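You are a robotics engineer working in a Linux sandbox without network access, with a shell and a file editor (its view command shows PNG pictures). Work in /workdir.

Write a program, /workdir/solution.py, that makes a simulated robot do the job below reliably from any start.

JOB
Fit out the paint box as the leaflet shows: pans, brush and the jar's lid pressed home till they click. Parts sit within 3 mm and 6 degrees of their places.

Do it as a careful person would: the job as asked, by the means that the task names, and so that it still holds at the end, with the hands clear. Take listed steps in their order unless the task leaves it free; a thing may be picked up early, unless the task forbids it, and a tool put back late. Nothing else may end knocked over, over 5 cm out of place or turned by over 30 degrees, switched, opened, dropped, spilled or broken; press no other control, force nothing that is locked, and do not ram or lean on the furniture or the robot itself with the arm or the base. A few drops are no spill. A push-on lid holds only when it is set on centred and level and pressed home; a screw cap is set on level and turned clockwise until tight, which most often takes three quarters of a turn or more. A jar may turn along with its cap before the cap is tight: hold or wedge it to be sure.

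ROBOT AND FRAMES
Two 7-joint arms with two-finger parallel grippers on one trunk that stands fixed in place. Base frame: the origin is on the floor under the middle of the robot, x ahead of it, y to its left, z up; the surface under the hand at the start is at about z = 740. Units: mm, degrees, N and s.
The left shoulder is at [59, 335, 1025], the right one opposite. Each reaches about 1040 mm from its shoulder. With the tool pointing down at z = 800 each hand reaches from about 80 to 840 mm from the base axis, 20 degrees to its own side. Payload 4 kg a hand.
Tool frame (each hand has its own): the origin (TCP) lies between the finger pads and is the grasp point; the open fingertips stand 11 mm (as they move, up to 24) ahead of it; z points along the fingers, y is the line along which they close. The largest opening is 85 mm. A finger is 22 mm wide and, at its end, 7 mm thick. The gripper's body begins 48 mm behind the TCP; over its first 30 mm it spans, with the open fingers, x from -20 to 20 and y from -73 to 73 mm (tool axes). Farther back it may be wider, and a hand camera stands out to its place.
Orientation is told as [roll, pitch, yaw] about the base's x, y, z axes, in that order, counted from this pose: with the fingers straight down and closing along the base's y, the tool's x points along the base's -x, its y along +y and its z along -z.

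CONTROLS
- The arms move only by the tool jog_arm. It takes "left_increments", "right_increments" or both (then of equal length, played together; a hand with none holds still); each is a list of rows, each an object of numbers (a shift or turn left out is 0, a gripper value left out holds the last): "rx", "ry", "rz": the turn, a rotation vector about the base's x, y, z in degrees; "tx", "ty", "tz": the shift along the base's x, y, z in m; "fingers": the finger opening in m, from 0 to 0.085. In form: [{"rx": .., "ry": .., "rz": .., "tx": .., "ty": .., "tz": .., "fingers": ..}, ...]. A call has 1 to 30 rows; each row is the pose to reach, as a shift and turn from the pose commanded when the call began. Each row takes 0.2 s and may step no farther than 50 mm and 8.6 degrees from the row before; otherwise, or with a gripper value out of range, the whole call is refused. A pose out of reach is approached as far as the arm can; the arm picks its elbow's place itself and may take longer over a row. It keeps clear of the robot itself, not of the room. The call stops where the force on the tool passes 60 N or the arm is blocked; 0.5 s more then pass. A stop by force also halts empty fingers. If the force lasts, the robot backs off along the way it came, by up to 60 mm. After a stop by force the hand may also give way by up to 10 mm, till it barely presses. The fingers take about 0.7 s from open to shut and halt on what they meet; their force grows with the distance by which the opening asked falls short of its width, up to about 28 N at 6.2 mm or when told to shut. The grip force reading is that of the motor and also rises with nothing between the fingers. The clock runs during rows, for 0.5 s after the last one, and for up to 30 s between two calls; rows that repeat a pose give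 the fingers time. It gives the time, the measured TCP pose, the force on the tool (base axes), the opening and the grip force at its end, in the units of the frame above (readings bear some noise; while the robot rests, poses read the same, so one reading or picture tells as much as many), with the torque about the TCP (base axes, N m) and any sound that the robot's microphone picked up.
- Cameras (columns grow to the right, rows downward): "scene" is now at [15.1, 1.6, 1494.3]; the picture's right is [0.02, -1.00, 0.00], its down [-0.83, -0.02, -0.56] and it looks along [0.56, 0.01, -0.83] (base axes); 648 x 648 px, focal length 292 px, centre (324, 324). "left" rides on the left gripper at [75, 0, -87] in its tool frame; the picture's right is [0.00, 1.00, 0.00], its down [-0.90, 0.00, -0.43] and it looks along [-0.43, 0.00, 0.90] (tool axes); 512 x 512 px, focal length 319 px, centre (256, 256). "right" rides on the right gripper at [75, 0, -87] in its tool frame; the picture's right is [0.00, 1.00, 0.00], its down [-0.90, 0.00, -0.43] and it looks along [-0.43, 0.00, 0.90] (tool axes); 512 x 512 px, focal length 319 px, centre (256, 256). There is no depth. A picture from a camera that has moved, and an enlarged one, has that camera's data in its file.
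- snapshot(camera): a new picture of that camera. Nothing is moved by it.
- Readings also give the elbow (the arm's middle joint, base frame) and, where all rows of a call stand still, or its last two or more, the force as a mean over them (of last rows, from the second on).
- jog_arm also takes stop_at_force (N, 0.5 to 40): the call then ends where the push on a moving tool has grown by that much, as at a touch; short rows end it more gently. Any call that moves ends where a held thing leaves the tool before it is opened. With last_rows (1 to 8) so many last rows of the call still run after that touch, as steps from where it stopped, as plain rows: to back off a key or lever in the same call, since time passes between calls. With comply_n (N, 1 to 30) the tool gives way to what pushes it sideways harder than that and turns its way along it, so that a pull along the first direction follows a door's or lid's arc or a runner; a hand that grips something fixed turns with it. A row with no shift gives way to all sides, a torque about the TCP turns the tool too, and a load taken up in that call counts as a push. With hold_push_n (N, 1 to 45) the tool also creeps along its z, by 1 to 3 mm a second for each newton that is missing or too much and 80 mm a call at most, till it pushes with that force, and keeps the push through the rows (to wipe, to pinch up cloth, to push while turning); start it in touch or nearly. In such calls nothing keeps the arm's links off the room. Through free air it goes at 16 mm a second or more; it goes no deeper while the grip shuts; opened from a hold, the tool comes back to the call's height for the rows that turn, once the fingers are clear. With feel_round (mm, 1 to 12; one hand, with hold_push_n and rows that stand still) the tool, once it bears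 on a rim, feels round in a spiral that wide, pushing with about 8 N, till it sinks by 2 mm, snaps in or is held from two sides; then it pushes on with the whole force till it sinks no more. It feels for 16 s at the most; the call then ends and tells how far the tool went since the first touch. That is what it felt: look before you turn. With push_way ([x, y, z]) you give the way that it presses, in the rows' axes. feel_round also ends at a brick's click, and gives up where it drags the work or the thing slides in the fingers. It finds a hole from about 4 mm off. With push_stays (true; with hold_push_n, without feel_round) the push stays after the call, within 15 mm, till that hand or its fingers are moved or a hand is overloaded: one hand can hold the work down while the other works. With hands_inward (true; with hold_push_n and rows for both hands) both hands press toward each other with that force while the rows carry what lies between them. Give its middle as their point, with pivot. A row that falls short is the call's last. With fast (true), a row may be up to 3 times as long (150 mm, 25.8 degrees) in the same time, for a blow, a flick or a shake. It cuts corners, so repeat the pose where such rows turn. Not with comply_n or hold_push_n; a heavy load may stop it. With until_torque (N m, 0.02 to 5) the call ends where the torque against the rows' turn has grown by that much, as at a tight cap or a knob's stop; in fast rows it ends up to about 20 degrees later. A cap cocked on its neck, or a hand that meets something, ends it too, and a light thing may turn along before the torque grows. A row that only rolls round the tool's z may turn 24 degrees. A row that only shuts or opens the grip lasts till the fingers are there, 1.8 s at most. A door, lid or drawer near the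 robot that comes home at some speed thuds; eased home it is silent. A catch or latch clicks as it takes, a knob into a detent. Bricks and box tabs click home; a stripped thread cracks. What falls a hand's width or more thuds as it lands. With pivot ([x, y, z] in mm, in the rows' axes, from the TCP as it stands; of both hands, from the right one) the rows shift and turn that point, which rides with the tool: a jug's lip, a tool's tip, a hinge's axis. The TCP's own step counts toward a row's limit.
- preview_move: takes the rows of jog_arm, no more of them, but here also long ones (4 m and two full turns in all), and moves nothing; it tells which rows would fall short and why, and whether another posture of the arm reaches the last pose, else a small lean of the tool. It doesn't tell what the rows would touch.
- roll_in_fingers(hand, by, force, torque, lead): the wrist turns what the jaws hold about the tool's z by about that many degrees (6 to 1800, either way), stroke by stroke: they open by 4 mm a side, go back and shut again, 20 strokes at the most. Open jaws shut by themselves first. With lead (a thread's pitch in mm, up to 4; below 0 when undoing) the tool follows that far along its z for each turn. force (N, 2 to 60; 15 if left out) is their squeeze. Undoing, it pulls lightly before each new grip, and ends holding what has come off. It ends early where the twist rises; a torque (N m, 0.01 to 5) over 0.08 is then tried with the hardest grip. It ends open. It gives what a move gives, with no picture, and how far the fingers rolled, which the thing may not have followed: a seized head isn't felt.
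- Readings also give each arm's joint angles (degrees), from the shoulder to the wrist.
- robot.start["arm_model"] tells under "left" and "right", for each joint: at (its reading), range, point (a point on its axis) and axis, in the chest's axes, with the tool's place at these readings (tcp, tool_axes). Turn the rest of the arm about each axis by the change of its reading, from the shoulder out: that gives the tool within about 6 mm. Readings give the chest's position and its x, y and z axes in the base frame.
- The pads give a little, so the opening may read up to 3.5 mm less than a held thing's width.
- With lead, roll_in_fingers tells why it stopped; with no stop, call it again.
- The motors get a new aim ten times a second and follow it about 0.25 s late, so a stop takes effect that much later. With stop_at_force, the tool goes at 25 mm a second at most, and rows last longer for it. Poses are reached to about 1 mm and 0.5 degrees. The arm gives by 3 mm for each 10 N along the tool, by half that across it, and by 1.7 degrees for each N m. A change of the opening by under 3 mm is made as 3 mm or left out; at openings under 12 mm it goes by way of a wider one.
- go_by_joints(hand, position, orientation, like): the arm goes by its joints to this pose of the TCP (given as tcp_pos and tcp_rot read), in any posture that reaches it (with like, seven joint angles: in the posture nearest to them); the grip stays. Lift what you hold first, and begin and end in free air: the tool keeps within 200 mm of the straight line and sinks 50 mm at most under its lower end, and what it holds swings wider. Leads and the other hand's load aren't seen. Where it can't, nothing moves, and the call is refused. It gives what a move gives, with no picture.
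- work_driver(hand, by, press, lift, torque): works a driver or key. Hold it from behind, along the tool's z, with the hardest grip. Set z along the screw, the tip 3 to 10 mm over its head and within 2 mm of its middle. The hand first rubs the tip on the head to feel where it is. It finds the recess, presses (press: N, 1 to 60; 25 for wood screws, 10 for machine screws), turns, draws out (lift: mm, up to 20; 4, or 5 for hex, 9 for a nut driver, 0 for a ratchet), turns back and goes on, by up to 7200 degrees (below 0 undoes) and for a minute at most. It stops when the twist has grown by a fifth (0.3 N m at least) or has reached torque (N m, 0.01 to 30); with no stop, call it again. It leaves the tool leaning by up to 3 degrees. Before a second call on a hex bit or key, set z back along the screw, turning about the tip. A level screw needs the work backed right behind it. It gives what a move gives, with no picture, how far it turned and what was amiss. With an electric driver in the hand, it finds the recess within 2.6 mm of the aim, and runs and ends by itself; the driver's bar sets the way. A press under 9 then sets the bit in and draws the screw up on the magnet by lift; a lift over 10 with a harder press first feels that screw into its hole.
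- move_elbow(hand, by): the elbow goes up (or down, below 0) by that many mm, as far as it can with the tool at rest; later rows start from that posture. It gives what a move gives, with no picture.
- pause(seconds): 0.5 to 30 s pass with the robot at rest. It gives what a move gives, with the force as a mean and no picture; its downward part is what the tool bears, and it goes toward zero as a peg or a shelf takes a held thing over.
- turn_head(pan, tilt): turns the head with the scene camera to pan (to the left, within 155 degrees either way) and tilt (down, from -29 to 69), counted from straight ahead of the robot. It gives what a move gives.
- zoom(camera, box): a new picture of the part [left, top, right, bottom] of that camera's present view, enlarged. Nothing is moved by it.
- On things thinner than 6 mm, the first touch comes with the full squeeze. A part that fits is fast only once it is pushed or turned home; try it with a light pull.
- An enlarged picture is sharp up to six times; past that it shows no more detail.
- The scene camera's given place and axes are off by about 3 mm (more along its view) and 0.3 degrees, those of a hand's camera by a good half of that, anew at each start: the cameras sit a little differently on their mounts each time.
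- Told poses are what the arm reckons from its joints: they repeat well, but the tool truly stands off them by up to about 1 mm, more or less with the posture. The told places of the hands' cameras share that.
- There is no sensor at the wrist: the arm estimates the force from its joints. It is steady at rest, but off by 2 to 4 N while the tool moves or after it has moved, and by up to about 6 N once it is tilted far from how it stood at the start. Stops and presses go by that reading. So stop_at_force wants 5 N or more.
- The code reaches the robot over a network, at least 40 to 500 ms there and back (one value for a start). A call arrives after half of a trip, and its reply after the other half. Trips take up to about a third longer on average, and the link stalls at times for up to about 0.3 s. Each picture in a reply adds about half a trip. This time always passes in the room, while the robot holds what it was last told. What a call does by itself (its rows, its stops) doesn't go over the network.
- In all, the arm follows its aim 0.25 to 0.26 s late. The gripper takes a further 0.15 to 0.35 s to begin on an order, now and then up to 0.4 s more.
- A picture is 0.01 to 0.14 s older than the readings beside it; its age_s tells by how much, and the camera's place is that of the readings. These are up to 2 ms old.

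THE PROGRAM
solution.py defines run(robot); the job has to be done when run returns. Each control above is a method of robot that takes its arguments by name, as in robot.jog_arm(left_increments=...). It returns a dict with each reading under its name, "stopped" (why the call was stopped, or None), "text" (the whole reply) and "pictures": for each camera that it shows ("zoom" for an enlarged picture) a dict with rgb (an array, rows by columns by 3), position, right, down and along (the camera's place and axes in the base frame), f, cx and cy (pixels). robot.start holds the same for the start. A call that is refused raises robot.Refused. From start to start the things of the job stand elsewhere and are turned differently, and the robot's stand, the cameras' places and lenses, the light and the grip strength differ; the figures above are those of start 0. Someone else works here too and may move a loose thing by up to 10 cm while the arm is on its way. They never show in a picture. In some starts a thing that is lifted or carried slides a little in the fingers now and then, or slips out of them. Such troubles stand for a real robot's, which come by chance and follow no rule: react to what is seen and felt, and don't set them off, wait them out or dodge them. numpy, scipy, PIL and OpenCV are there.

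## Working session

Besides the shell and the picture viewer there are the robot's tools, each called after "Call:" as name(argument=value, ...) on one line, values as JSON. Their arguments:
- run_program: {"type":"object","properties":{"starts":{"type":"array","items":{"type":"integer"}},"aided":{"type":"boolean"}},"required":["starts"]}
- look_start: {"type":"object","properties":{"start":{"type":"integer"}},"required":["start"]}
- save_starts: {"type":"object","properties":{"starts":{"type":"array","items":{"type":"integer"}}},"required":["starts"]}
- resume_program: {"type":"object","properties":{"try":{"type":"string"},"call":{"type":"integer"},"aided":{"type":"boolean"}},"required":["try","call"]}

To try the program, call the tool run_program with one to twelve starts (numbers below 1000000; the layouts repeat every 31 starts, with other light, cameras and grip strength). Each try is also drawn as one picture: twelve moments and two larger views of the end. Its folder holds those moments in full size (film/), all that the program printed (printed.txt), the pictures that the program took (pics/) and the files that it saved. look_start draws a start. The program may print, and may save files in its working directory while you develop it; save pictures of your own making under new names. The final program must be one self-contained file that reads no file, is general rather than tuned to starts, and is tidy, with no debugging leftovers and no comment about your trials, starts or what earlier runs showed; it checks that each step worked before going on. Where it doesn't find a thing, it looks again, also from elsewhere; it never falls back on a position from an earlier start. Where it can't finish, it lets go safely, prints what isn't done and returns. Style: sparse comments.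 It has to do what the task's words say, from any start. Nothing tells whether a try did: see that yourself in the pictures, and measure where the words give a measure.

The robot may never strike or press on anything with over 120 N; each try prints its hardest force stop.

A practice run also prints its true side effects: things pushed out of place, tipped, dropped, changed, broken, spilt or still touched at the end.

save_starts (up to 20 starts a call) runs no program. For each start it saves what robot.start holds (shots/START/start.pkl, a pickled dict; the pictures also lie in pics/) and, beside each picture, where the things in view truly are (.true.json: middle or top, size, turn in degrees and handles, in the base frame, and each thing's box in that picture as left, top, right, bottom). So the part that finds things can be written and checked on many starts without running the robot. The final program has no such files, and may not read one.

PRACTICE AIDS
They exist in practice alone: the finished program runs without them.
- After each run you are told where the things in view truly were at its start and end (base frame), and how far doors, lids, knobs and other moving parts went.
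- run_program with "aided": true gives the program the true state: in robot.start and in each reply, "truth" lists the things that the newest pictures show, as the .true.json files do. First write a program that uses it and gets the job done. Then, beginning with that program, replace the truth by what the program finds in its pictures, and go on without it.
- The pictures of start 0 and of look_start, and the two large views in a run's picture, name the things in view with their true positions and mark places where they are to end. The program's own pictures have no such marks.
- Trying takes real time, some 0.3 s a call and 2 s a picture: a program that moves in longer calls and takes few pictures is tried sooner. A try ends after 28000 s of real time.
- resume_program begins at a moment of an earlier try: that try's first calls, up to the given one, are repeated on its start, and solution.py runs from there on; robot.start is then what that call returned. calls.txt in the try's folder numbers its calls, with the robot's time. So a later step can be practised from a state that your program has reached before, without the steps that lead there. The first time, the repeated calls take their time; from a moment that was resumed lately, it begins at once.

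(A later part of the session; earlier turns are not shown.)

```bash
cd /workdir && cat src/d_find.py src/e_arm.py
```

```text
# ---------------------------------------------------------------- finding things

class Plan:
    """A picture laid flat on the level plane through a point; what blockers hide is blank."""

    def __init__(self, view, middle, reach, blockers=(), step=2.0):
        self.step = step
        span = np.arange(-reach, reach, step)
        self.points = np.stack(np.meshgrid(span, span, [0.0], indexing="ij"), -1)[:, :, 0] + middle
        pixels = view.project(self.points)
        self.shown = view.inside(pixels)
        for solid in blockers:
            self.shown[self.shown] = ~solid.hides(self.points[self.shown], view.eye, 1)
        if not self.shown.any():
            raise NotSeen("the place is out of view")
        self.rgb = view.sample(pixels)
        self.hue, self.saturation, _ = cv2.split(cv2.cvtColor(self.rgb, cv2.COLOR_RGB2HSV))

    def likeness(self, hue):
        if hue is None:
            light = np.log(self.rgb[..., 2] + 10)
            return np.where(self.shown, light, np.median(light[self.shown]))
        return self.shown * self.saturation * np.exp(-0.5 * (wrap(self.hue - hue) / 9) ** 2)

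    def match(self, signal, groups, yaws, count=3):
        """The poses, best first, at which the first group of rectangles outshines each other group."""
        size = len(signal)

        def mean(image, x, y, hx, hy):
            blurred = cv2.blur(image, (2 * int(hy / self.step) + 1, 2 * int(hx / self.step) + 1))
            return np.roll(blurred, (-round(x / self.step), -round(y / self.step)), (0, 1))

        scores = []
        for yaw in yaws:
            m = cv2.getRotationMatrix2D((size / 2, size / 2), -float(yaw), 1)
            turned = cv2.warpAffine(np.float32(signal), m, (size, size), borderMode=cv2.BORDER_REPLICATE)
            means = [sum(mean(turned, *rectangle) for rectangle in group) / len(group) for group in groups]
            scores.append(cv2.warpAffine(means[0] - np.max(means[1:], axis=0), m, (size, size),
                                         flags=cv2.WARP_INVERSE_MAP | cv2.INTER_LINEAR))
        return self.peaks(scores, yaws, count)

    def peaks(self, scores, yaws, count):
        best = np.max(scores, axis=0) * self.shown
        peaks = np.argwhere((best == ndimage.maximum_filter(best, round(40 / self.step))) & (best > 0.08))
        peaks = sorted(map(tuple, peaks), key=lambda p: -best[p])[:count]
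        return [(shift(*self.points[p]) @ turn(z=yaws[np.argmax([s[p] for s in scores])]), best[p]) for p in peaks]

    def patches(self, hue, hx, hy, gap):
        sides = [[side] for s in (-1, 1) for side in ((s * (hx + gap + 3), 0, 3, hy), (0, s * (hy + gap + 3), hx, 3))]
        yaws = np.linspace(0, 180, round(max(hx, hy) ** 0.5 * 6), endpoint=False) if hx != hy else [0, 45]
        return self.match(self.likeness(hue), [[(0, 0, hx, hy)]] + sides, yaws)

    def outlines(self, edges, yaws):
        """The poses at which level edges run best along the picture's, however faint those are."""
        dx, dy = np.gradient(ndimage.gaussian_filter(np.log(self.rgb.mean(2) + 10), 0.6))
        # Squared, a direction and its opposite are the same number.
        runs = -(dx + 1j * dy) ** 2 / (dx ** 2 + dy ** 2 + 0.01 ** 2) * self.shown
        scores = []
        for yaw in yaws:
            points, along = carried(edges, turn(z=yaw))[:, :2, :2].transpose(1, 0, 2)
            cells = np.round(points / self.step).astype(int)
            scores.append(sum((np.roll(runs, -cell, (0, 1)) * complex(a, -b) ** 2).real
                              for cell, (a, b) in zip(cells, along)) / len(edges))
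        return self.peaks(scores, yaws, 2)


def fit_box(view, guess, blockers, reach, sigma=(5, 5, 5, 1, 1, 1), contents=()):
    edges = np.concatenate([BOX_EDGES] + [carried(part.edges[PAN_PAINT][::2], part.home)
                                          for part in contents if part.kind is PAN])
    solids = BOX_SOLIDS + [solid for part in contents for solid in part.solids(shift(z=-1) @ part.home)]
    steps = grid((reach, 1), (reach, 1), (min(reach // 3, 4) * 1.5, 1.5), 0, 0, (min(reach // 3, 3), 0.5))
    step, _ = EdgeScan(view, edges, guess, solids, blockers, reach + 8).search(steps)
    pose, share = refine(view, edges, guess @ twist(step), sigma, solids, blockers, guess)
    if share < 0.35:
        raise NotSeen("the box doesn't show")
    return pose, share


def find_box(view, middle):
    fits = []
    for guess, _ in Plan(view, (*middle, BOARD_Z + 8), 600, step=4).patches(None, 62, 128, 8):
        for flip in (0, 180):
            with suppress(NotSeen):
                fits.append(fit_box(view, guess @ shift(z=-8) @ turn(z=flip), (), 12))
    if not fits:
        raise NotSeen("the box isn't found")
    return max(fits, key=lambda fit: fit[1])[0]


def white_of(view, box):
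    """The colour of the box's bare floor, scaled to a mean of one."""
    pixels = view.project(apply(box, list(itertools.product(range(-55, 10, 8), range(-60, -8, 8), [FLOOR]))))
    if not view.inside(pixels).any():
        raise NotSeen("the box's floor is out of view")
    colour = np.median(view.sample(pixels[view.inside(pixels)][None])[0], axis=0)
    return colour / colour.mean()


def read_leaflet(view, box):
    """Finds the leaflet by the row of pans in its view from above; gives its pose and their hues."""
    middles = (3.5 - np.arange(8)) * SWATCH_PITCH
    groups = [[(0, y, 7, 4) for y in middles], [(0, y + SWATCH_PITCH / 2, 7, 1) for y in middles],
              [(24, 0, 3, 55)], [(-24, 0, 3, 55)]]
    plan = Plan(view, (*apply(box, (190, 0, 0))[:2], TABLE_Z + SWATCH_HEIGHT), 400, step=1.4)
    for row, _ in plan.match(plan.saturation * plan.shown, groups, yaw_of(box) + np.arange(-12, 13, 2)):
        spots = apply(row, [[(x, y + dy, 0) for x in range(-6, 7, 2) for dy in (-2, 0, 2)] for y in middles])
        colours = np.median(view.sample(view.project(spots)), axis=1)
        hues, saturation, _ = cv2.cvtColor(colours[None], cv2.COLOR_RGB2HSV)[0].T
        if saturation.min() > 0.3 and np.sort(abs(wrap(hues - hues[:, None])))[:, 1].min() > 12:
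            scan = EdgeScan(view, LEAFLET_EDGES, row, (), (), 60)
            step, _ = scan.search(grid((12, 2), (12, 2), 0, 0, 0, (9, 0.5)))
            return refine(view, LEAFLET_EDGES, row @ twist(step), (9, 9, 3, 0.2, 1, 3), spans=(6, 3, 2))[0], hues.tolist()
    raise NotSeen("the leaflet can't be read")


def coloured(view, pose, y, z):
    """Whether a picture shows a colour along the x of a pose, at this y and z."""
    colour = np.median(view.sample(view.project(apply(pose, [[(x, y, z) for x in range(-8, 9)]])))[0], axis=0)
    return np.ptp(colour) > 0.3 * colour.max()


def fit_part(view, part, guess, blockers, sigma):
    """Fits a lying part's pose near a guess; gives it and the share of its edges that were found."""
    kind, edges = part.kind, part.edges
    pose = guess @ twist(EdgeScan(view, edges, guess, kind.core, blockers, 16).search(kind.search)[0])
    if part.tipped and kind.white and coloured(view, pose, 0, 0):
        raise NotSeen("that is another part")
    if kind is PAN:
        pose, _ = refine(view, edges[PAN_PAINT], pose, sigma, (), blockers, spans=(4, 2.5, 1.5, 1))
        return refine(view, edges, pose, sigma, (), blockers, guess, spans=(0.8, 0.5, 0.4, 0.3))
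    return refine(view, edges, pose, sigma, kind.core, blockers, guess, spans=(2.5, 1.5, 1.0, 0.6, 0.4, 0.3))


def best_fit(view, part, guesses, blockers, sigma):
    best = None, 0.0
    for guess in guesses:
        with suppress(NotSeen):
            best = max(best, fit_part(view, part, guess, blockers, sigma), key=lambda fit: fit[1])
        if best[1] > 0.85:
            break
    return best


def find_part(view, part, middle, reach, blockers):
    """Where a part lies, taken as level, and a score for that."""
    kind, found = part.kind, []
    plan = Plan(view, (*middle, BOARD_Z + (9 if kind is BRUSH else kind.height - 1)), reach, blockers)
    for spot, score in plan.patches(None if kind.white else part.hue, *kind.patch):
        if kind is BRUSH:
            guesses = [spot @ turn(z=a) @ shift(y=-y) for y in (10, 25) for a in (0, 180)]
        else:
            guesses = [spot @ turn(z=a) for a in (range(0, kind.symmetry, 18) if part.upright is JAR else [0])]
        pose, share = best_fit(view, part, guesses, blockers, np.minimum(kind.sigma, (20, 20, 1, 1, 1, 20)))
        if pose is not None:
            found.append((score * (share ** 2 if kind.white else (1 + share) / 2), pose))
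    score, pose = max(found, key=lambda item: item[0], default=(0, None))
    if score < 0.17:
        raise NotSeen(f"{part.name} isn't seen")
    return pose, score


def fit_closely(view, part, rough, blockers):
    """A part's pose in all six freedoms, from an enlarged picture."""
    if part.kind is BRUSH:
        tilts = [flip @ turn(x=pitch) for pitch in (0, 8, -8) for flip in (turn(), shift(y=40) @ turn(z=180))]
    else:
        tilts = [turn()] + [turn(z=a) @ turn(x=13) @ turn(z=-a) for a in range(0, 360, 60)]
    ray = view.eye - rough[:3, 3]
    guesses = [shift(*(rise * ray / ray[2])) @ rough @ tilt for tilt in tilts for rise in (0, 12, 24, 36)]
    return best_fit(view, part, guesses, blockers, part.kind.sigma)


def find_outline(view, part, middle, reach, blockers):
    """Where a part lies on or among things of its own colour."""
    kind, spots = part.kind, []
    top = kind.edges[abs(kind.edges[:, 0, 2]) < 1.5]
    yaws = [0] if part.upright is LID else np.arange(0, 180, 4)
    for rise in (2, 10, 18, 34):
        plan = Plan(view, (*middle, BOARD_Z + kind.height + rise), reach, blockers, 1.5)
        spots += plan.outlines(top[::max(1, len(top) // 60)], yaws)
    for spot, score in sorted(spots, key=lambda item: -item[1]):
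        if score > 0.5 and (fit := fit_closely(view, part, spot, blockers))[1] > 0.72:
            return fit[0]
    raise NotSeen(f"{part.name} isn't seen")


def tell_way_up(view, part):
    """Settles what a fitted outline leaves open: if the lid is upside down, and where a tipped pan has its paint."""
    if part.upright is LID:
        rim, within = view.sample(view.project(apply(part.pose, [ring(r, 0)[:, 0] for r in (16.5, 13)]))).mean(2)
        part.tipped = LID_UPSIDE_DOWN if np.median(within / (rim + 1)) < 0.8 else None
    elif part.upright is PAN and part.kind.quarters == 1:
        facing = part.pose @ turn(z=180 * (apply(inv(part.pose), view.eye)[1] < 0))
        part.pose = facing @ turn(z=0 if coloured(view, facing, 6, -part.kind.height / 2) else 180)


def fit_held(view, part, hand, load, blockers):
    """A held part's pose in the hand. It can only slide and swivel between the pads."""
    edges = carried(part.edges, load)
    core = [solid.moved(load) for solid in part.kind.core]
    best, merit = None, 0.45
    for swivel in (0, -12, 12, -24, 24):
        with suppress(NotSeen):
            guess = hand @ shift(z=-15) @ turn(y=swivel) @ shift(z=15)
            scan = EdgeScan(view, edges, guess, core, blockers, 16)
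            pose = guess @ twist(scan.search(grid((8, 0.8), (0.8, 0.8), (6, 1), 0, (6, 2), (1, 1)))[0])
            pose, share = refine(view, edges, pose, (5, 0.7, 5, 1, 4, 1), core, blockers, hand)
            share -= abs(untwist(inv(hand) @ pose)[4]) / 120
            if share > merit:
                best, merit = pose, share
        if merit > 0.8:
            break
    if best is None:
        raise NotSeen(f"{part.name} doesn't show in the hand")
    return inv(hand) @ best @ load, merit


def mount_from(sightings):
    """A hand camera's mounting error and the box's pose, from (view, the box as fitted in it)."""
    def misfit(v):
        box = shift(v[6], v[7], BOARD_Z) @ turn(z=v[8])
        errors = [untwist(inv(box) @ view.told @ twist(v[:6]) @ inv(view.pose) @ seen) for view, seen in sightings]
        return np.r_[np.ravel(np.divide(errors, (0.4, 0.4, 0.4, 0.1, 0.1, 0.1))), v[:6] / (1.5, 1.5, 2, 0.2, 0.2, 0.2)]

    first = sightings[0][1]
    v = least_squares(misfit, np.r_[np.zeros(6), first[:2, 3], yaw_of(first)]).x
    if abs(misfit(v)).max() > 5:
        raise NotSeen("the views of the box disagree")
    return twist(v[:6]), shift(v[6], v[7], BOARD_Z) @ turn(z=v[8])


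# ---------------------------------------------------------------- the robot

# A hand's frame: origin at the TCP, z back along the fingers, y the way they close, the camera towards -x.
WRIST = 309.5
REACH = 724.0
PAD = 11.0
HAND_CAMERA = cuboid((-92, -45), (-24, 24), (72, 115))


def fingertip(opening):
    return 11 + 57.15 * (math.sqrt(1 - (opening / 114.3 - 0.0932) ** 2) - 0.7598)


def hand_solids(opening):
    tip, half = -fingertip(opening), opening / 2
    solids = [cuboid((-20, 20), (-73, 73), (48, 78)), cuboid((-45, 45), (-50, 50), (78, 200))]
    for s in (-1, 1):
        solids += [cuboid((-PAD, PAD), (s * half, s * (half + 8)), (tip, tip + 20)),
                   cuboid((-14, 14), (s * half, s * (half + 17)), (tip + 20, tip + 38)),
                   cuboid((-20, 20), (s * half, s * (half + 31)), (tip + 38, 48))]
    return solids


@cache
def hand_points(opening):
    return np.concatenate([solid.skin(5 if solid.low[2] < -5 else 20) for solid in hand_solids(opening) + [HAND_CAMERA]])


@dataclass
class Grip:
    pose: np.ndarray  # of the hand in the part's frame
    width: float
    cost: float
    fits_box: bool


@cache
def grips(kind, depth=1.0, aside=0.0):
    """The ways to hold a kind of part, with the hand leaning about the line along which it closes.

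    depth is the share of the usual dip, aside the share of the way from the part's middle to its end.
    """
    found, dip = [], depth * kind.dip
    for across, width in enumerate(kind.widths):
        for yaw, lean in itertools.product(range(0, 360, np.clip(kind.symmetry, 30, 180)), range(-32, 33, 4)):
            slope = math.tan(math.radians(abs(lean)))
            if dip < 9 * slope:
                continue
            # The patch where pad and part overlap is centred on the point of the grip.
            length = min(2 * PAD, dip / (slope + 1e-9))
            rest = dip - length * slope
            side, corner = math.copysign(1, lean), length * (dip + 2 * rest) / (3 * (dip + rest))
            along = turn(z=90 * (1 - across)) @ shift(aside * kind.solids[0].high[1 - across])
            pose = (along @ turn(z=yaw) @ shift(side * corner, 0, -dip) @ turn(y=lean)
                    @ shift(-side * PAD, 0, fingertip(width)))
            found.append(Grip(pose, width, abs(lean) / 2, not across and abs(lean) <= 20))
    return found


def rolling_hand(half_width, half_height, grip_width):
    """The hand, about a block's middle, that can roll it a quarter turn about x with its fingertips off the ground."""
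    tips = shift(0, max(9.8 - half_width, -7), max(9.8 - half_height, -7))
    return tips @ turn(z=90) @ turn(y=45) @ shift(z=fingertip(grip_width))


class Link:
    """The robot's controls and its newest readings."""

    def __init__(self, robot):
        self.robot, self.readings = robot, dict(robot.start)
        self.latched = False  # the part in work was heard to click home
        self.loosened = False  # another one was heard to come loose

    def call(self, control, **arguments):
        try:
            reply = getattr(self.robot, control)(**arguments)
        except self.robot.Refused as why:
            raise Trouble(f"{control} was refused: {why}") from None
        self.readings.update(reply)
        heard = str(reply.get("heard"))
        self.loosened |= "pop" in heard and not self.latched
        self.latched = "snap" in heard or "click" in heard or (self.latched and "pop" not in heard)
        return reply


class Camera:
    def __init__(self, link, name):
        self.link, self.name, self.mount, self.white = link, name, np.eye(4), 1.0
        self.whole = View(link.robot.start["pictures"][name])

    def snapshot(self):
        self.whole = View(self.link.call("snapshot", camera=self.name)["pictures"][self.name], self.mount, self.white)
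        return self.whole

    def zoom(self, points):
        """An enlarged picture that holds these points, as they would show in the last whole one."""
        pixels, full = self.whole.project(points), len(self.whole.rgb)
        size = int(np.clip(np.ptp(pixels, axis=0).max(), full / 5, full))
        left, top = (int(u) for u in ((pixels.min(0) + pixels.max(0) - size) / 2).clip(0, full - size))
        reply = self.link.call("zoom", camera=self.name, box=[left, top, left + size, top + size])
        return View(reply["pictures"]["zoom"], self.mount, self.white)


class Arm:
    def __init__(self, link, side):
        self.link, self.side, self.sign = link, side, 1 if side == "left" else -1
        self.shoulder = np.add(link.readings["chest position"], (59, self.sign * 335, 0))
        self.rest = shift(420, self.sign * 500, 950) @ turn(z=self.sign * 90)
        self.camera = Camera(link, side)
        self.lens = inv(self.pose) @ self.camera.whole.told
        self.held, self.load = None, None  # the part in the fingers and its pose in the hand

    def reading(self, name):
        return self.link.readings[f"{self.side}_{name}"]

    @property
    def pose(self):
        pose = shift(*self.reading("tcp_pos"))
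        pose[:3, :3] = Rotation.from_euler("xyz", self.reading("tcp_rot"), degrees=True).as_matrix()
        return pose

    def solids(self):
        return [solid.moved(self.pose) for solid in hand_solids(self.reading("opening") + 2)]

    def zoom(self, points):
        return self.camera.zoom(apply(self.camera.whole.told @ inv(self.pose @ self.lens), points))

    def yaw(self, pose):
        """A pose's yaw, counted the way round that the last joint can turn."""
        return self.sign * ((self.sign * yaw_of(pose) + 40) % 360 - 40)

    def strain(self, pose, reach=REACH):
        """How near the arm is to its limits at a pose; infinite beyond them."""
        wrist = pose[:3, 3] + WRIST * pose[:3, 2] - self.shoulder
        length = norm(wrist)
        roll = self.sign * (self.yaw(pose) - math.degrees(math.atan2(wrist[1], wrist[0])))
        if not (300 < length < reach and 15 < roll < 260 and pose[2, 2] > 0.7):
            return math.inf
        return max(0, length - 700) / 4 + max(0, abs(roll - 135) - 80) / 8

    def aimed(self, point, yaw, height):
        """A pose over a point, leaning towards the shoulder as far as it must to reach."""
        way = point[:2] - self.shoulder[:2]
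        axis = np.array([way[1], -way[0]]) / norm(way)
        for lean in range(0, 44, 4):
            pose = shift(*point) @ turn(*(lean * axis)) @ turn(z=yaw) @ shift(z=height)
            if self.strain(pose, REACH - 10) < math.inf:
                return pose
        raise Trouble(f"the {self.side} hand can't look there")

    def between(self, start, goal, step):
        """Poses from start to goal, at most step mm and 7 degrees apart."""
        a, b = (np.r_[untwist(p @ turn(z=-self.yaw(p))), self.yaw(p)] for p in (start, goal))
        count = math.ceil(max(norm((b - a)[:3]) / step, (norm((b - a)[3:6]) + abs(b[6] - a[6])) / 7, 1))
        return [twist(v[:6]) @ turn(z=v[6]) for v in np.linspace(a, b, count + 1)[1:]]

    def jog(self, poses, opening=None, **options):
        start, rows = self.pose, []
        for pose in poses:
            step = np.r_[(pose - start)[:3, 3] / 1000, untwist(pose @ inv(start))[3:]]
            rows.append(dict(zip(("tx", "ty", "tz", "rx", "ry", "rz"), step.tolist())))
            if opening is not None:
                rows[-1]["fingers"] = opening / 1000
        reply = self.link.call("jog_arm", **{f"{self.side}_increments": rows}, **options)
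        if self.held and (self.reading("opening") < min(self.held.kind.widths) - 4.5
                          or "left the tool" in str(reply["stopped"])):
            self.held.pose, self.held = self.pose @ self.load, None
            raise Trouble("the part slipped out of the fingers")
        return reply["stopped"]

    def move(self, *goals, opening=None):
        """Goes through free air by way of these poses."""
        poses = []
        for start, goal in zip((self.pose, *goals), goals):
            poses += self.between(start, goal, 35) + [goal]
        for first in range(0, len(poses) - 1, 22):
            some = poses[:-1][first:first + 22]
            stopped = self.jog(some, opening)
            if stopped or norm((self.pose - some[-1])[:3, 3]) > 12:
                raise Trouble(f"the {self.side} arm didn't get there ({stopped or 'out of reach'})")

    def feel(self, goal, force, step=1.5):
        """Goes towards a pose till the push has grown by force; tells whether it met something."""
        step = max(step, norm((goal - self.pose)[:3, 3]) / 28)
        if self.jog(self.between(self.pose, goal, step), stop_at_force=force):
            return True
        short = (self.pose - goal)[:3, 3]
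        if norm(short) > 2:
            self.jog([shift(*short) @ self.pose])  # rows count from the aim, so this eases the push
        return norm(short) > 2

    def fingers(self, opening):
        self.jog([self.pose], opening)

    def straighten(self):
        """Takes the resting pose, in the posture that the reach checks assume."""
        self.link.call("go_by_joints", hand=self.side, position=self.rest[:3, 3].tolist(),
                       orientation=[0, 0, self.sign * 90], like=[-40, 20, -20, 103, 8, 59, 107])
```

```bash
cd /workdir && sed -n 1,330p src/f_job.py
```

```text
# ---------------------------------------------------------------- the job

TABLE = cuboid((-1000, 2000), (-2000, 2000), (0, TABLE_Z))
STANDOFF = 45.0


def alike(kind, pose):
    """The poses in which a part looks as it does in this one."""
    return [pose @ turn(z=a) for a in np.arange(0, 360, kind.symmetry)]


def around(pose, kind, margin):
    return np.concatenate([Solid(pose, np.subtract(s.low, (margin, margin, 2)), np.add(s.high, (margin, margin, 2))).skin(500)
                           for s in kind.solids])


@dataclass
class Pick:
    arm: Arm
    grip: Grip
    opening: float
    spot: np.ndarray = None  # where the part is set down to be taken anew; None if it goes straight home


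class Job:
    def __init__(self, robot):
        self.link = Link(robot)
        self.arms = [Arm(self.link, "left"), Arm(self.link, "right")]
        self.scene = Camera(self.link, "scene")
        self.berth = None  # where the box stands, give or take its play
        self.box, self.leaflet, self.parts = None, None, []

    # ------------------------------------------------------------ what stands where

    def fixtures(self):
        solids = BOX_SOLIDS + [BOX_LEDGE] + CORNER_STOPS + BRUSH_RESTS
        return [solid.moved(self.berth) for solid in solids] + [LEAFLET.moved(self.leaflet)]

    def ground(self):
        return [TABLE.moved(shift(z=-3)), BOARD.moved(self.berth @ shift(z=-3))]

    def others(self, part):
        return [solid for other in self.parts if other is not part for solid in other.solids()]

    def neighbours(self, part):
        return [solid for other in self.parts if other is not part and other.seated for solid in other.solids()]

    def obstacles(self, part):
        return self.ground() + self.fixtures() + self.others(part)

    def blockers(self, part):
        """What may hide a part, or pass for it."""
        solids = [LEAFLET.moved(self.leaflet)] + [solid for arm in self.arms for solid in arm.solids()]
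        if part.upright is LID:
            solids += [solid for other in self.parts if other.kind is DISH for solid in other.solids()]
        return solids

    def miss(self, part, pose):
        """How far a pose is from the part's home, as a twist there."""
        home = self.box @ part.home
        return min((untwist(inv(home) @ same) for same in alike(part.kind, pose)), key=lambda v: abs(v[5]))

    def in_place(self, part, proud):
        miss = self.miss(part, part.pose)
        return (not part.tipped and norm(miss[:2]) < 2.5 and -2.5 < miss[2] < proud
                and abs(miss[5]) < 4 and norm(miss[3:5]) < 3 * proud)

    # ------------------------------------------------------------ moving about

    def travel(self, arm, goal, opening=None):
        """Goes to a pose by the lowest clear way, so that what slips has not far to fall."""
        points = hand_points(5 * math.ceil(max(opening or 0, arm.reading("opening")) / 5))
        if arm.held:
            points = np.concatenate([points] + [solid.skin(6) for solid in arm.held.solids(arm.load)])
        solids, start = self.obstacles(arm.held), arm.pose

        def raised(pose, height):
            return shift(z=max(0, BOARD_Z + height - apply(pose, points)[:, 2].min())) @ pose

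        for back, height in itertools.product((0, 80, 160), (28, 36, 45, 55, 70, 100, 140)):
            route = [raised(start, height), raised(goal, height)]
            if back:
                route[1:1] = [shift(x=-back) @ pose for pose in route]
            poses = [pose for a, b in zip(route, route[1:]) for pose in arm.between(a, b, 10)]
            if all(arm.strain(pose, REACH + 14) < math.inf and clearance(apply(pose, points), solids, 9) > 8
                   for pose in poses):
                arm.move(*[pose for pose in route if norm(pose - start) > 1 and norm(pose - goal) > 1], goal, opening=opening)
                return
        raise Trouble(f"the {arm.side} hand finds no clear way")

    def park(self, arm):
        if norm((arm.pose - arm.rest)[:3, 3]) > 20:
            self.travel(arm, arm.rest, 85)

    def use(self, arm):
        self.park(self.arms[1 - self.arms.index(arm)])

    # ------------------------------------------------------------ looking

    def begin(self):
        for arm in self.arms:
            arm.straighten()
        for tilt in (48, 40, 56):
            with suppress(NotSeen):
                self.link.call("turn_head", pan=0, tilt=tilt)
                self.scene.snapshot()
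                view = self.scene.zoom([(660, -380, BOARD_Z), (660, 380, BOARD_Z)])
                self.box = find_box(view, (630, 0))
                self.scene.white = white_of(view, self.box)
                view = self.scene.zoom(apply(self.box, [(160, -290, 0), (160, 290, 0), (300, 0, 270)]))
                self.leaflet, hues = read_leaflet(view, self.box)
                break
        else:
            raise NotSeen("the box or its leaflet isn't found")
        rough = self.box
        self.berth = shift(*rough[:2, 3], BOARD_Z) @ turn(z=yaw_of(rough))
        for arm in self.arms:
            self.calibrate(arm)
        error = shift(*(self.box - rough)[:2, 3])
        self.scene.mount = inv(view.told) @ error @ view.told
        self.leaflet = error @ self.leaflet
        self.parts = parts_in_order(hues)
        self.survey()

    def calibrate(self, arm):
        """Finds the hand camera's mounting error and colour cast from views of the box."""
        self.use(arm)
        for yaws in ((30, 170), (60, 150), (45, 110, 180)):
            with suppress(NotSeen):
                sightings = []
                for yaw in yaws:
                    point = apply(self.box, (30 * math.cos(math.radians(yaw)), 50 * arm.sign, 0))
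                    self.travel(arm, arm.aimed(point, yaw * arm.sign, 120), 85)
                    view = arm.camera.snapshot()
                    seen, _ = fit_box(view, self.box, arm.solids(), 15)
                    sightings.append((view, fit_box(view, seen, arm.solids(), 4)[0]))
                white = white_of(*sightings[0])
                arm.camera.mount, self.box = mount_from(sightings)
                arm.camera.white, self.berth = white, self.box
                return
        raise NotSeen(f"the {arm.side} camera doesn't find the box")

    def spot(self, view, part, middle, reach):
        """Where a part shows by its colour; a white one doesn't show so in the white box."""
        box = [BOX_SOLIDS[0].moved(self.box @ shift(z=6))] if part.kind.white else []
        return find_part(view, part, middle, reach, self.blockers(part) + box)

    def sightings(self, view, part, middle, reach):
        """Copies of a part as it seems to lie in a picture, the likelier first."""
        trials = [replace(part, tipped=kind) for kind in (None, *TIPPED.get(part.upright, ()))]
        for trial in trials:
            with suppress(NotSeen):
                yield replace(trial, pose=self.spot(view, trial, middle, reach)[0])
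        for trial in trials:
            if trial.kind.white:
                with suppress(NotSeen):
                    yield replace(trial, pose=find_outline(view, trial, middle, min(reach, 200), self.blockers(trial)))

    def survey(self):
        """Looks for all loose parts with the head camera."""
        for arm in self.arms:
            self.park(arm)
        views = [(self.scene.zoom([(630, y - 360, BOARD_Z), (630, y + 360, BOARD_Z)]), (630, y)) for y in (-290, 290)]
        for part in self.parts:
            if not part.seated:
                part.tipped, found = None, []
                for view, middle in views:
                    with suppress(NotSeen):
                        found.append(self.spot(view, part, middle, 450))
                part.pose = max(found, key=lambda item: item[1], default=[None])[0]

    def look_over(self, arm, part, point, yaw, height):
        """Looks for a part from above a point, and notes the parts that lie near it."""
        self.travel(arm, arm.aimed(point, yaw, height))
        view = arm.camera.snapshot()
        if not (seen := next(self.sightings(view, part, point[:2], 30 + height), None)):
            raise NotSeen(f"{part.name} isn't seen")
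        part.tipped, part.pose = seen.tipped, seen.pose
        for other in self.parts:
            if other is not part and not other.seated and other.pose is not None and apart(other.pose, part.pose) < 100:
                with suppress(NotSeen):
                    other.pose, _ = self.spot(view, other, other.pose[:2, 3], 100)

    def locate(self, part):
        """Finds a part with a hand camera, where it was last seen or else anywhere; gives that arm."""
        for again in (False, True):
            if again or part.pose is None:
                self.survey()
            if part.pose is None:
                break
            point, (arm, yaw) = part.pose[:3, 3], self.viewpoint(part)
            self.use(arm)
            for height in (130, 220):
                with suppress(NotSeen):
                    self.look_over(arm, part, point, yaw, height)
                    return arm
                yaw = arm.sign * (60 if abs(yaw) > 110 else 150)
        for arm, x, y in itertools.product(self.arms, (480, 700), (80, 300, 520)):
            self.use(arm)
            with suppress(NotSeen):
                self.look_over(arm, part, np.array([x, arm.sign * y, BOARD_Z]), arm.sign * 100, 220)
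                return arm
        raise NotSeen(f"{part.name} isn't found")

    def viewpoint(self, part):
        if not part.tipped and (pick := self.straight_home(part, part.pose, self.obstacles(part))):
            return pick.arm, pick.arm.yaw(part.pose @ pick.grip.pose)
        arm = self.arms[int(part.pose[1, 3] < 0)]
        return arm, arm.sign * 90

    def look_closely(self, arm, part):
        view, blockers = arm.zoom(around(part.pose, part.kind, 14)), arm.solids() + self.neighbours(part)
        fits = []
        for trial in itertools.chain([part], self.sightings(view, part, part.pose[:2, 3], 100)):
            fits.append((*fit_closely(view, trial, trial.pose, blockers), trial.tipped))
            if fits[-1][1] > 0.7 or len(fits) == 2 and not fits[-1][2] and fits[-1][1] > 0.6:
                break
        pose, share, tipped = max(fits, key=lambda fit: fit[1])
        if share < 0.6:
            if part.tipped:
                part.pose = None
            raise NotSeen(f"{part.name} isn't where it was")
        part.tipped = tipped
        part.pose = min(alike(part.kind, pose), key=lambda same: norm(same - part.pose))
        tell_way_up(view, part)
        miss = self.miss(part, pose)
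        if part.kind is BRUSH and abs(miss[0]) < 3 and 2.5 < abs(miss[1]) < 45 and miss[2] < 0 and abs(miss[5]) < 3:
            part.pose = self.box @ part.home @ shift(y=miss[1])  # its clips tell its height better than a picture
        part.clicked = self.link.latched
        part.seated = self.in_place(part, 2) and (part.clicked or not part.kind.clicks)

    def look_at_load(self, arm):
        view = arm.zoom(around(arm.pose @ arm.load, arm.held.kind, 10))
        load, _ = fit_held(view, arm.held, arm.pose, arm.load, arm.solids())
        if norm(untwist(inv(arm.load) @ load) / (1, 1, 1.5, 2, 2, 2)) > 1.3:
            arm.load = load

    def look_at_box(self, arm):
        contents = [part for part in self.parts if part.seated]
        blockers = arm.solids() + [solid for part in self.parts if not part.seated
                                   for solid in part.solids(arm.pose @ arm.load if part is arm.held else None)]
        with suppress(NotSeen):  # its stops hold it within about a millimetre
            self.box, _ = fit_box(arm.camera.snapshot(), self.berth, blockers, 3, (1.5, 1.5, 0.3, 0.1, 0.1, 0.3), contents)
        for part in contents:
            part.pose = self.box @ part.home

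    def inspect(self):
        """Looks into the box with the head camera; what doesn't show at home no longer counts as seated."""
        for arm in self.arms:
            self.park(arm)
        view = self.scene.zoom(apply(self.berth, [(0, -160, 0), (0, 160, 0)]))
        contents = [part for part in self.parts if part.seated]
        box, _ = fit_box(view, self.berth, (), 6, (4, 4, 0.3, 0.1, 0.1, 0.5), contents)
        for part in reversed(contents):
            if part.kind is JAR and any(other.kind is LID and other.seated for other in contents):
                continue  # hidden by the lid that it bears
            pose, share = best_fit(view, part, [box @ part.home], self.neighbours(part), (3, 3, 0.5, 1, 1, 3))
            part.seated = share > 0.5 and apart(pose, box @ part.home) < 3

    # ------------------------------------------------------------ choosing a grip

    def picks(self, pose, choices):
        """The grips that each arm can reach on a part at a pose, easiest first."""
        found = []
        for arm, grip in itertools.product(self.arms, choices):
            hand = pose @ grip.pose
            cost = arm.strain(hand) + arm.strain(hand @ shift(z=STANDOFF), REACH + 10) / 4 + grip.cost
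            if cost < math.inf:
                cost += min(norm((hand @ shift(z=STANDOFF) - arm.pose)[:3] * (30, 30, 30, 1)) / 8, 4)
                found.append((cost + tilt_of(hand) / 8, arm, grip))
        return sorted(found, key=lambda item: item[0])

    def opening_for(self, hand, grip, solids):
        """The widest opening with which the fingers pass round a part, if there is one."""
        for room, least in ((16, 2), (10, 2), (6, 0.7)):
            points = hand_points(grip.width + room)
            if all(clearance(apply(hand @ shift(z=z), points), solids, 4) > least for z in (0, 15, 30)):
                return grip.width + room

    def homeward(self, part, arm, load, reach=REACH + 8):
        """The easiest pose of the hand that puts a part home, and its cost."""
        hands = [home @ inv(load) for home in alike(part.kind, self.box @ part.home)]
        costs = [arm.strain(hand, reach) + abs(arm.yaw(hand) - arm.sign * 90) / 20 for hand in hands]
        return hands[int(np.argmin(costs))], min(costs)

    def straight_home(self, part, pose, solids):
        ranked = [(cost + self.homeward(part, arm, inv(grip.pose), REACH)[1], arm, grip)
                  for cost, arm, grip in self.picks(pose, grips(part.kind)) if grip.fits_box]
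        for cost, arm, grip in sorted(ranked, key=lambda item: item[0])[:50]:
            if cost < math.inf and (opening := self.opening_for(pose @ grip.pose, grip, solids)):
                return Pick(arm, grip, opening)

    def for_rolling(self, part, pose, solids):
        """The pick with which a tipped part can be rolled upright on open ground."""
        kind, found = part.kind, []
        skin = np.concatenate([solid.skin(10) for solid in part.solids(pose)])
        if tilt_of(pose) > 9 or clearance(skin, self.fixtures() + self.others(part)) < 12:
            return None
        middle, hand = shift(z=-kind.height / 2), rolling_hand(kind.solids[0].high[1], kind.height / 2, kind.widths[0])
        for arm, same in itertools.product(self.arms, alike(kind, level(pose))):
            hands = [same @ middle @ turn(x=angle) @ hand for angle in (0, 45, 90)]
            hands[1:] = [shift(z=rise) @ later for rise, later in zip((8, kind.solids[0].high[1] - kind.height / 2), hands[1:])]
            cost = sum(arm.strain(each @ shift(z=z), REACH + z / 4) for each in hands for z in (0, STANDOFF))
            if cost < 20:
                found.append((cost + norm((hands[0] - arm.pose)[:3]) / 200, arm, hands))
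        for _, arm, hands in sorted(found, key=lambda item: item[0]):
            grip = Grip(inv(pose) @ hands[0], kind.widths[0], 0, False)
            if opening := min(self.opening_for(each, grip, solids) or 0 for each in hands):
                return Pick(arm, grip, opening)

    def direct(self, part, pose, solids):
        """The pick that takes a part on from a pose with no change of grip."""
        return (self.for_rolling if part.tipped else self.straight_home)(part, pose, solids)

    def free_spots(self, part):
        """Level poses with room round them, on the board before the box or else on the table."""
        box = self.berth
        for (x, z), y, yaw in itertools.product(((-128, BOARD_Z), (-260, TABLE_Z)), (0, 50, -50, 100, -100, 150, -150, 220, -220),
                                                (0, 90, 45, -45)):
            spot = shift(*apply(box, (x, y - box[1, 3], 0))[:2], z + part.kind.height) @ turn(z=yaw_of(box) + yaw)
            points = np.concatenate([solid.skin(10) for solid in part.solids(spot)])
            if clearance(points, self.fixtures() + self.others(part), 25) > 22:
                yield spot

    def by_way_of(self, part, arm, grip, spots, solids):
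        for spot in spots:
            hand = spot @ grip.pose
            if arm.strain(hand) < 6 and self.opening_for(hand, grip, solids):
```

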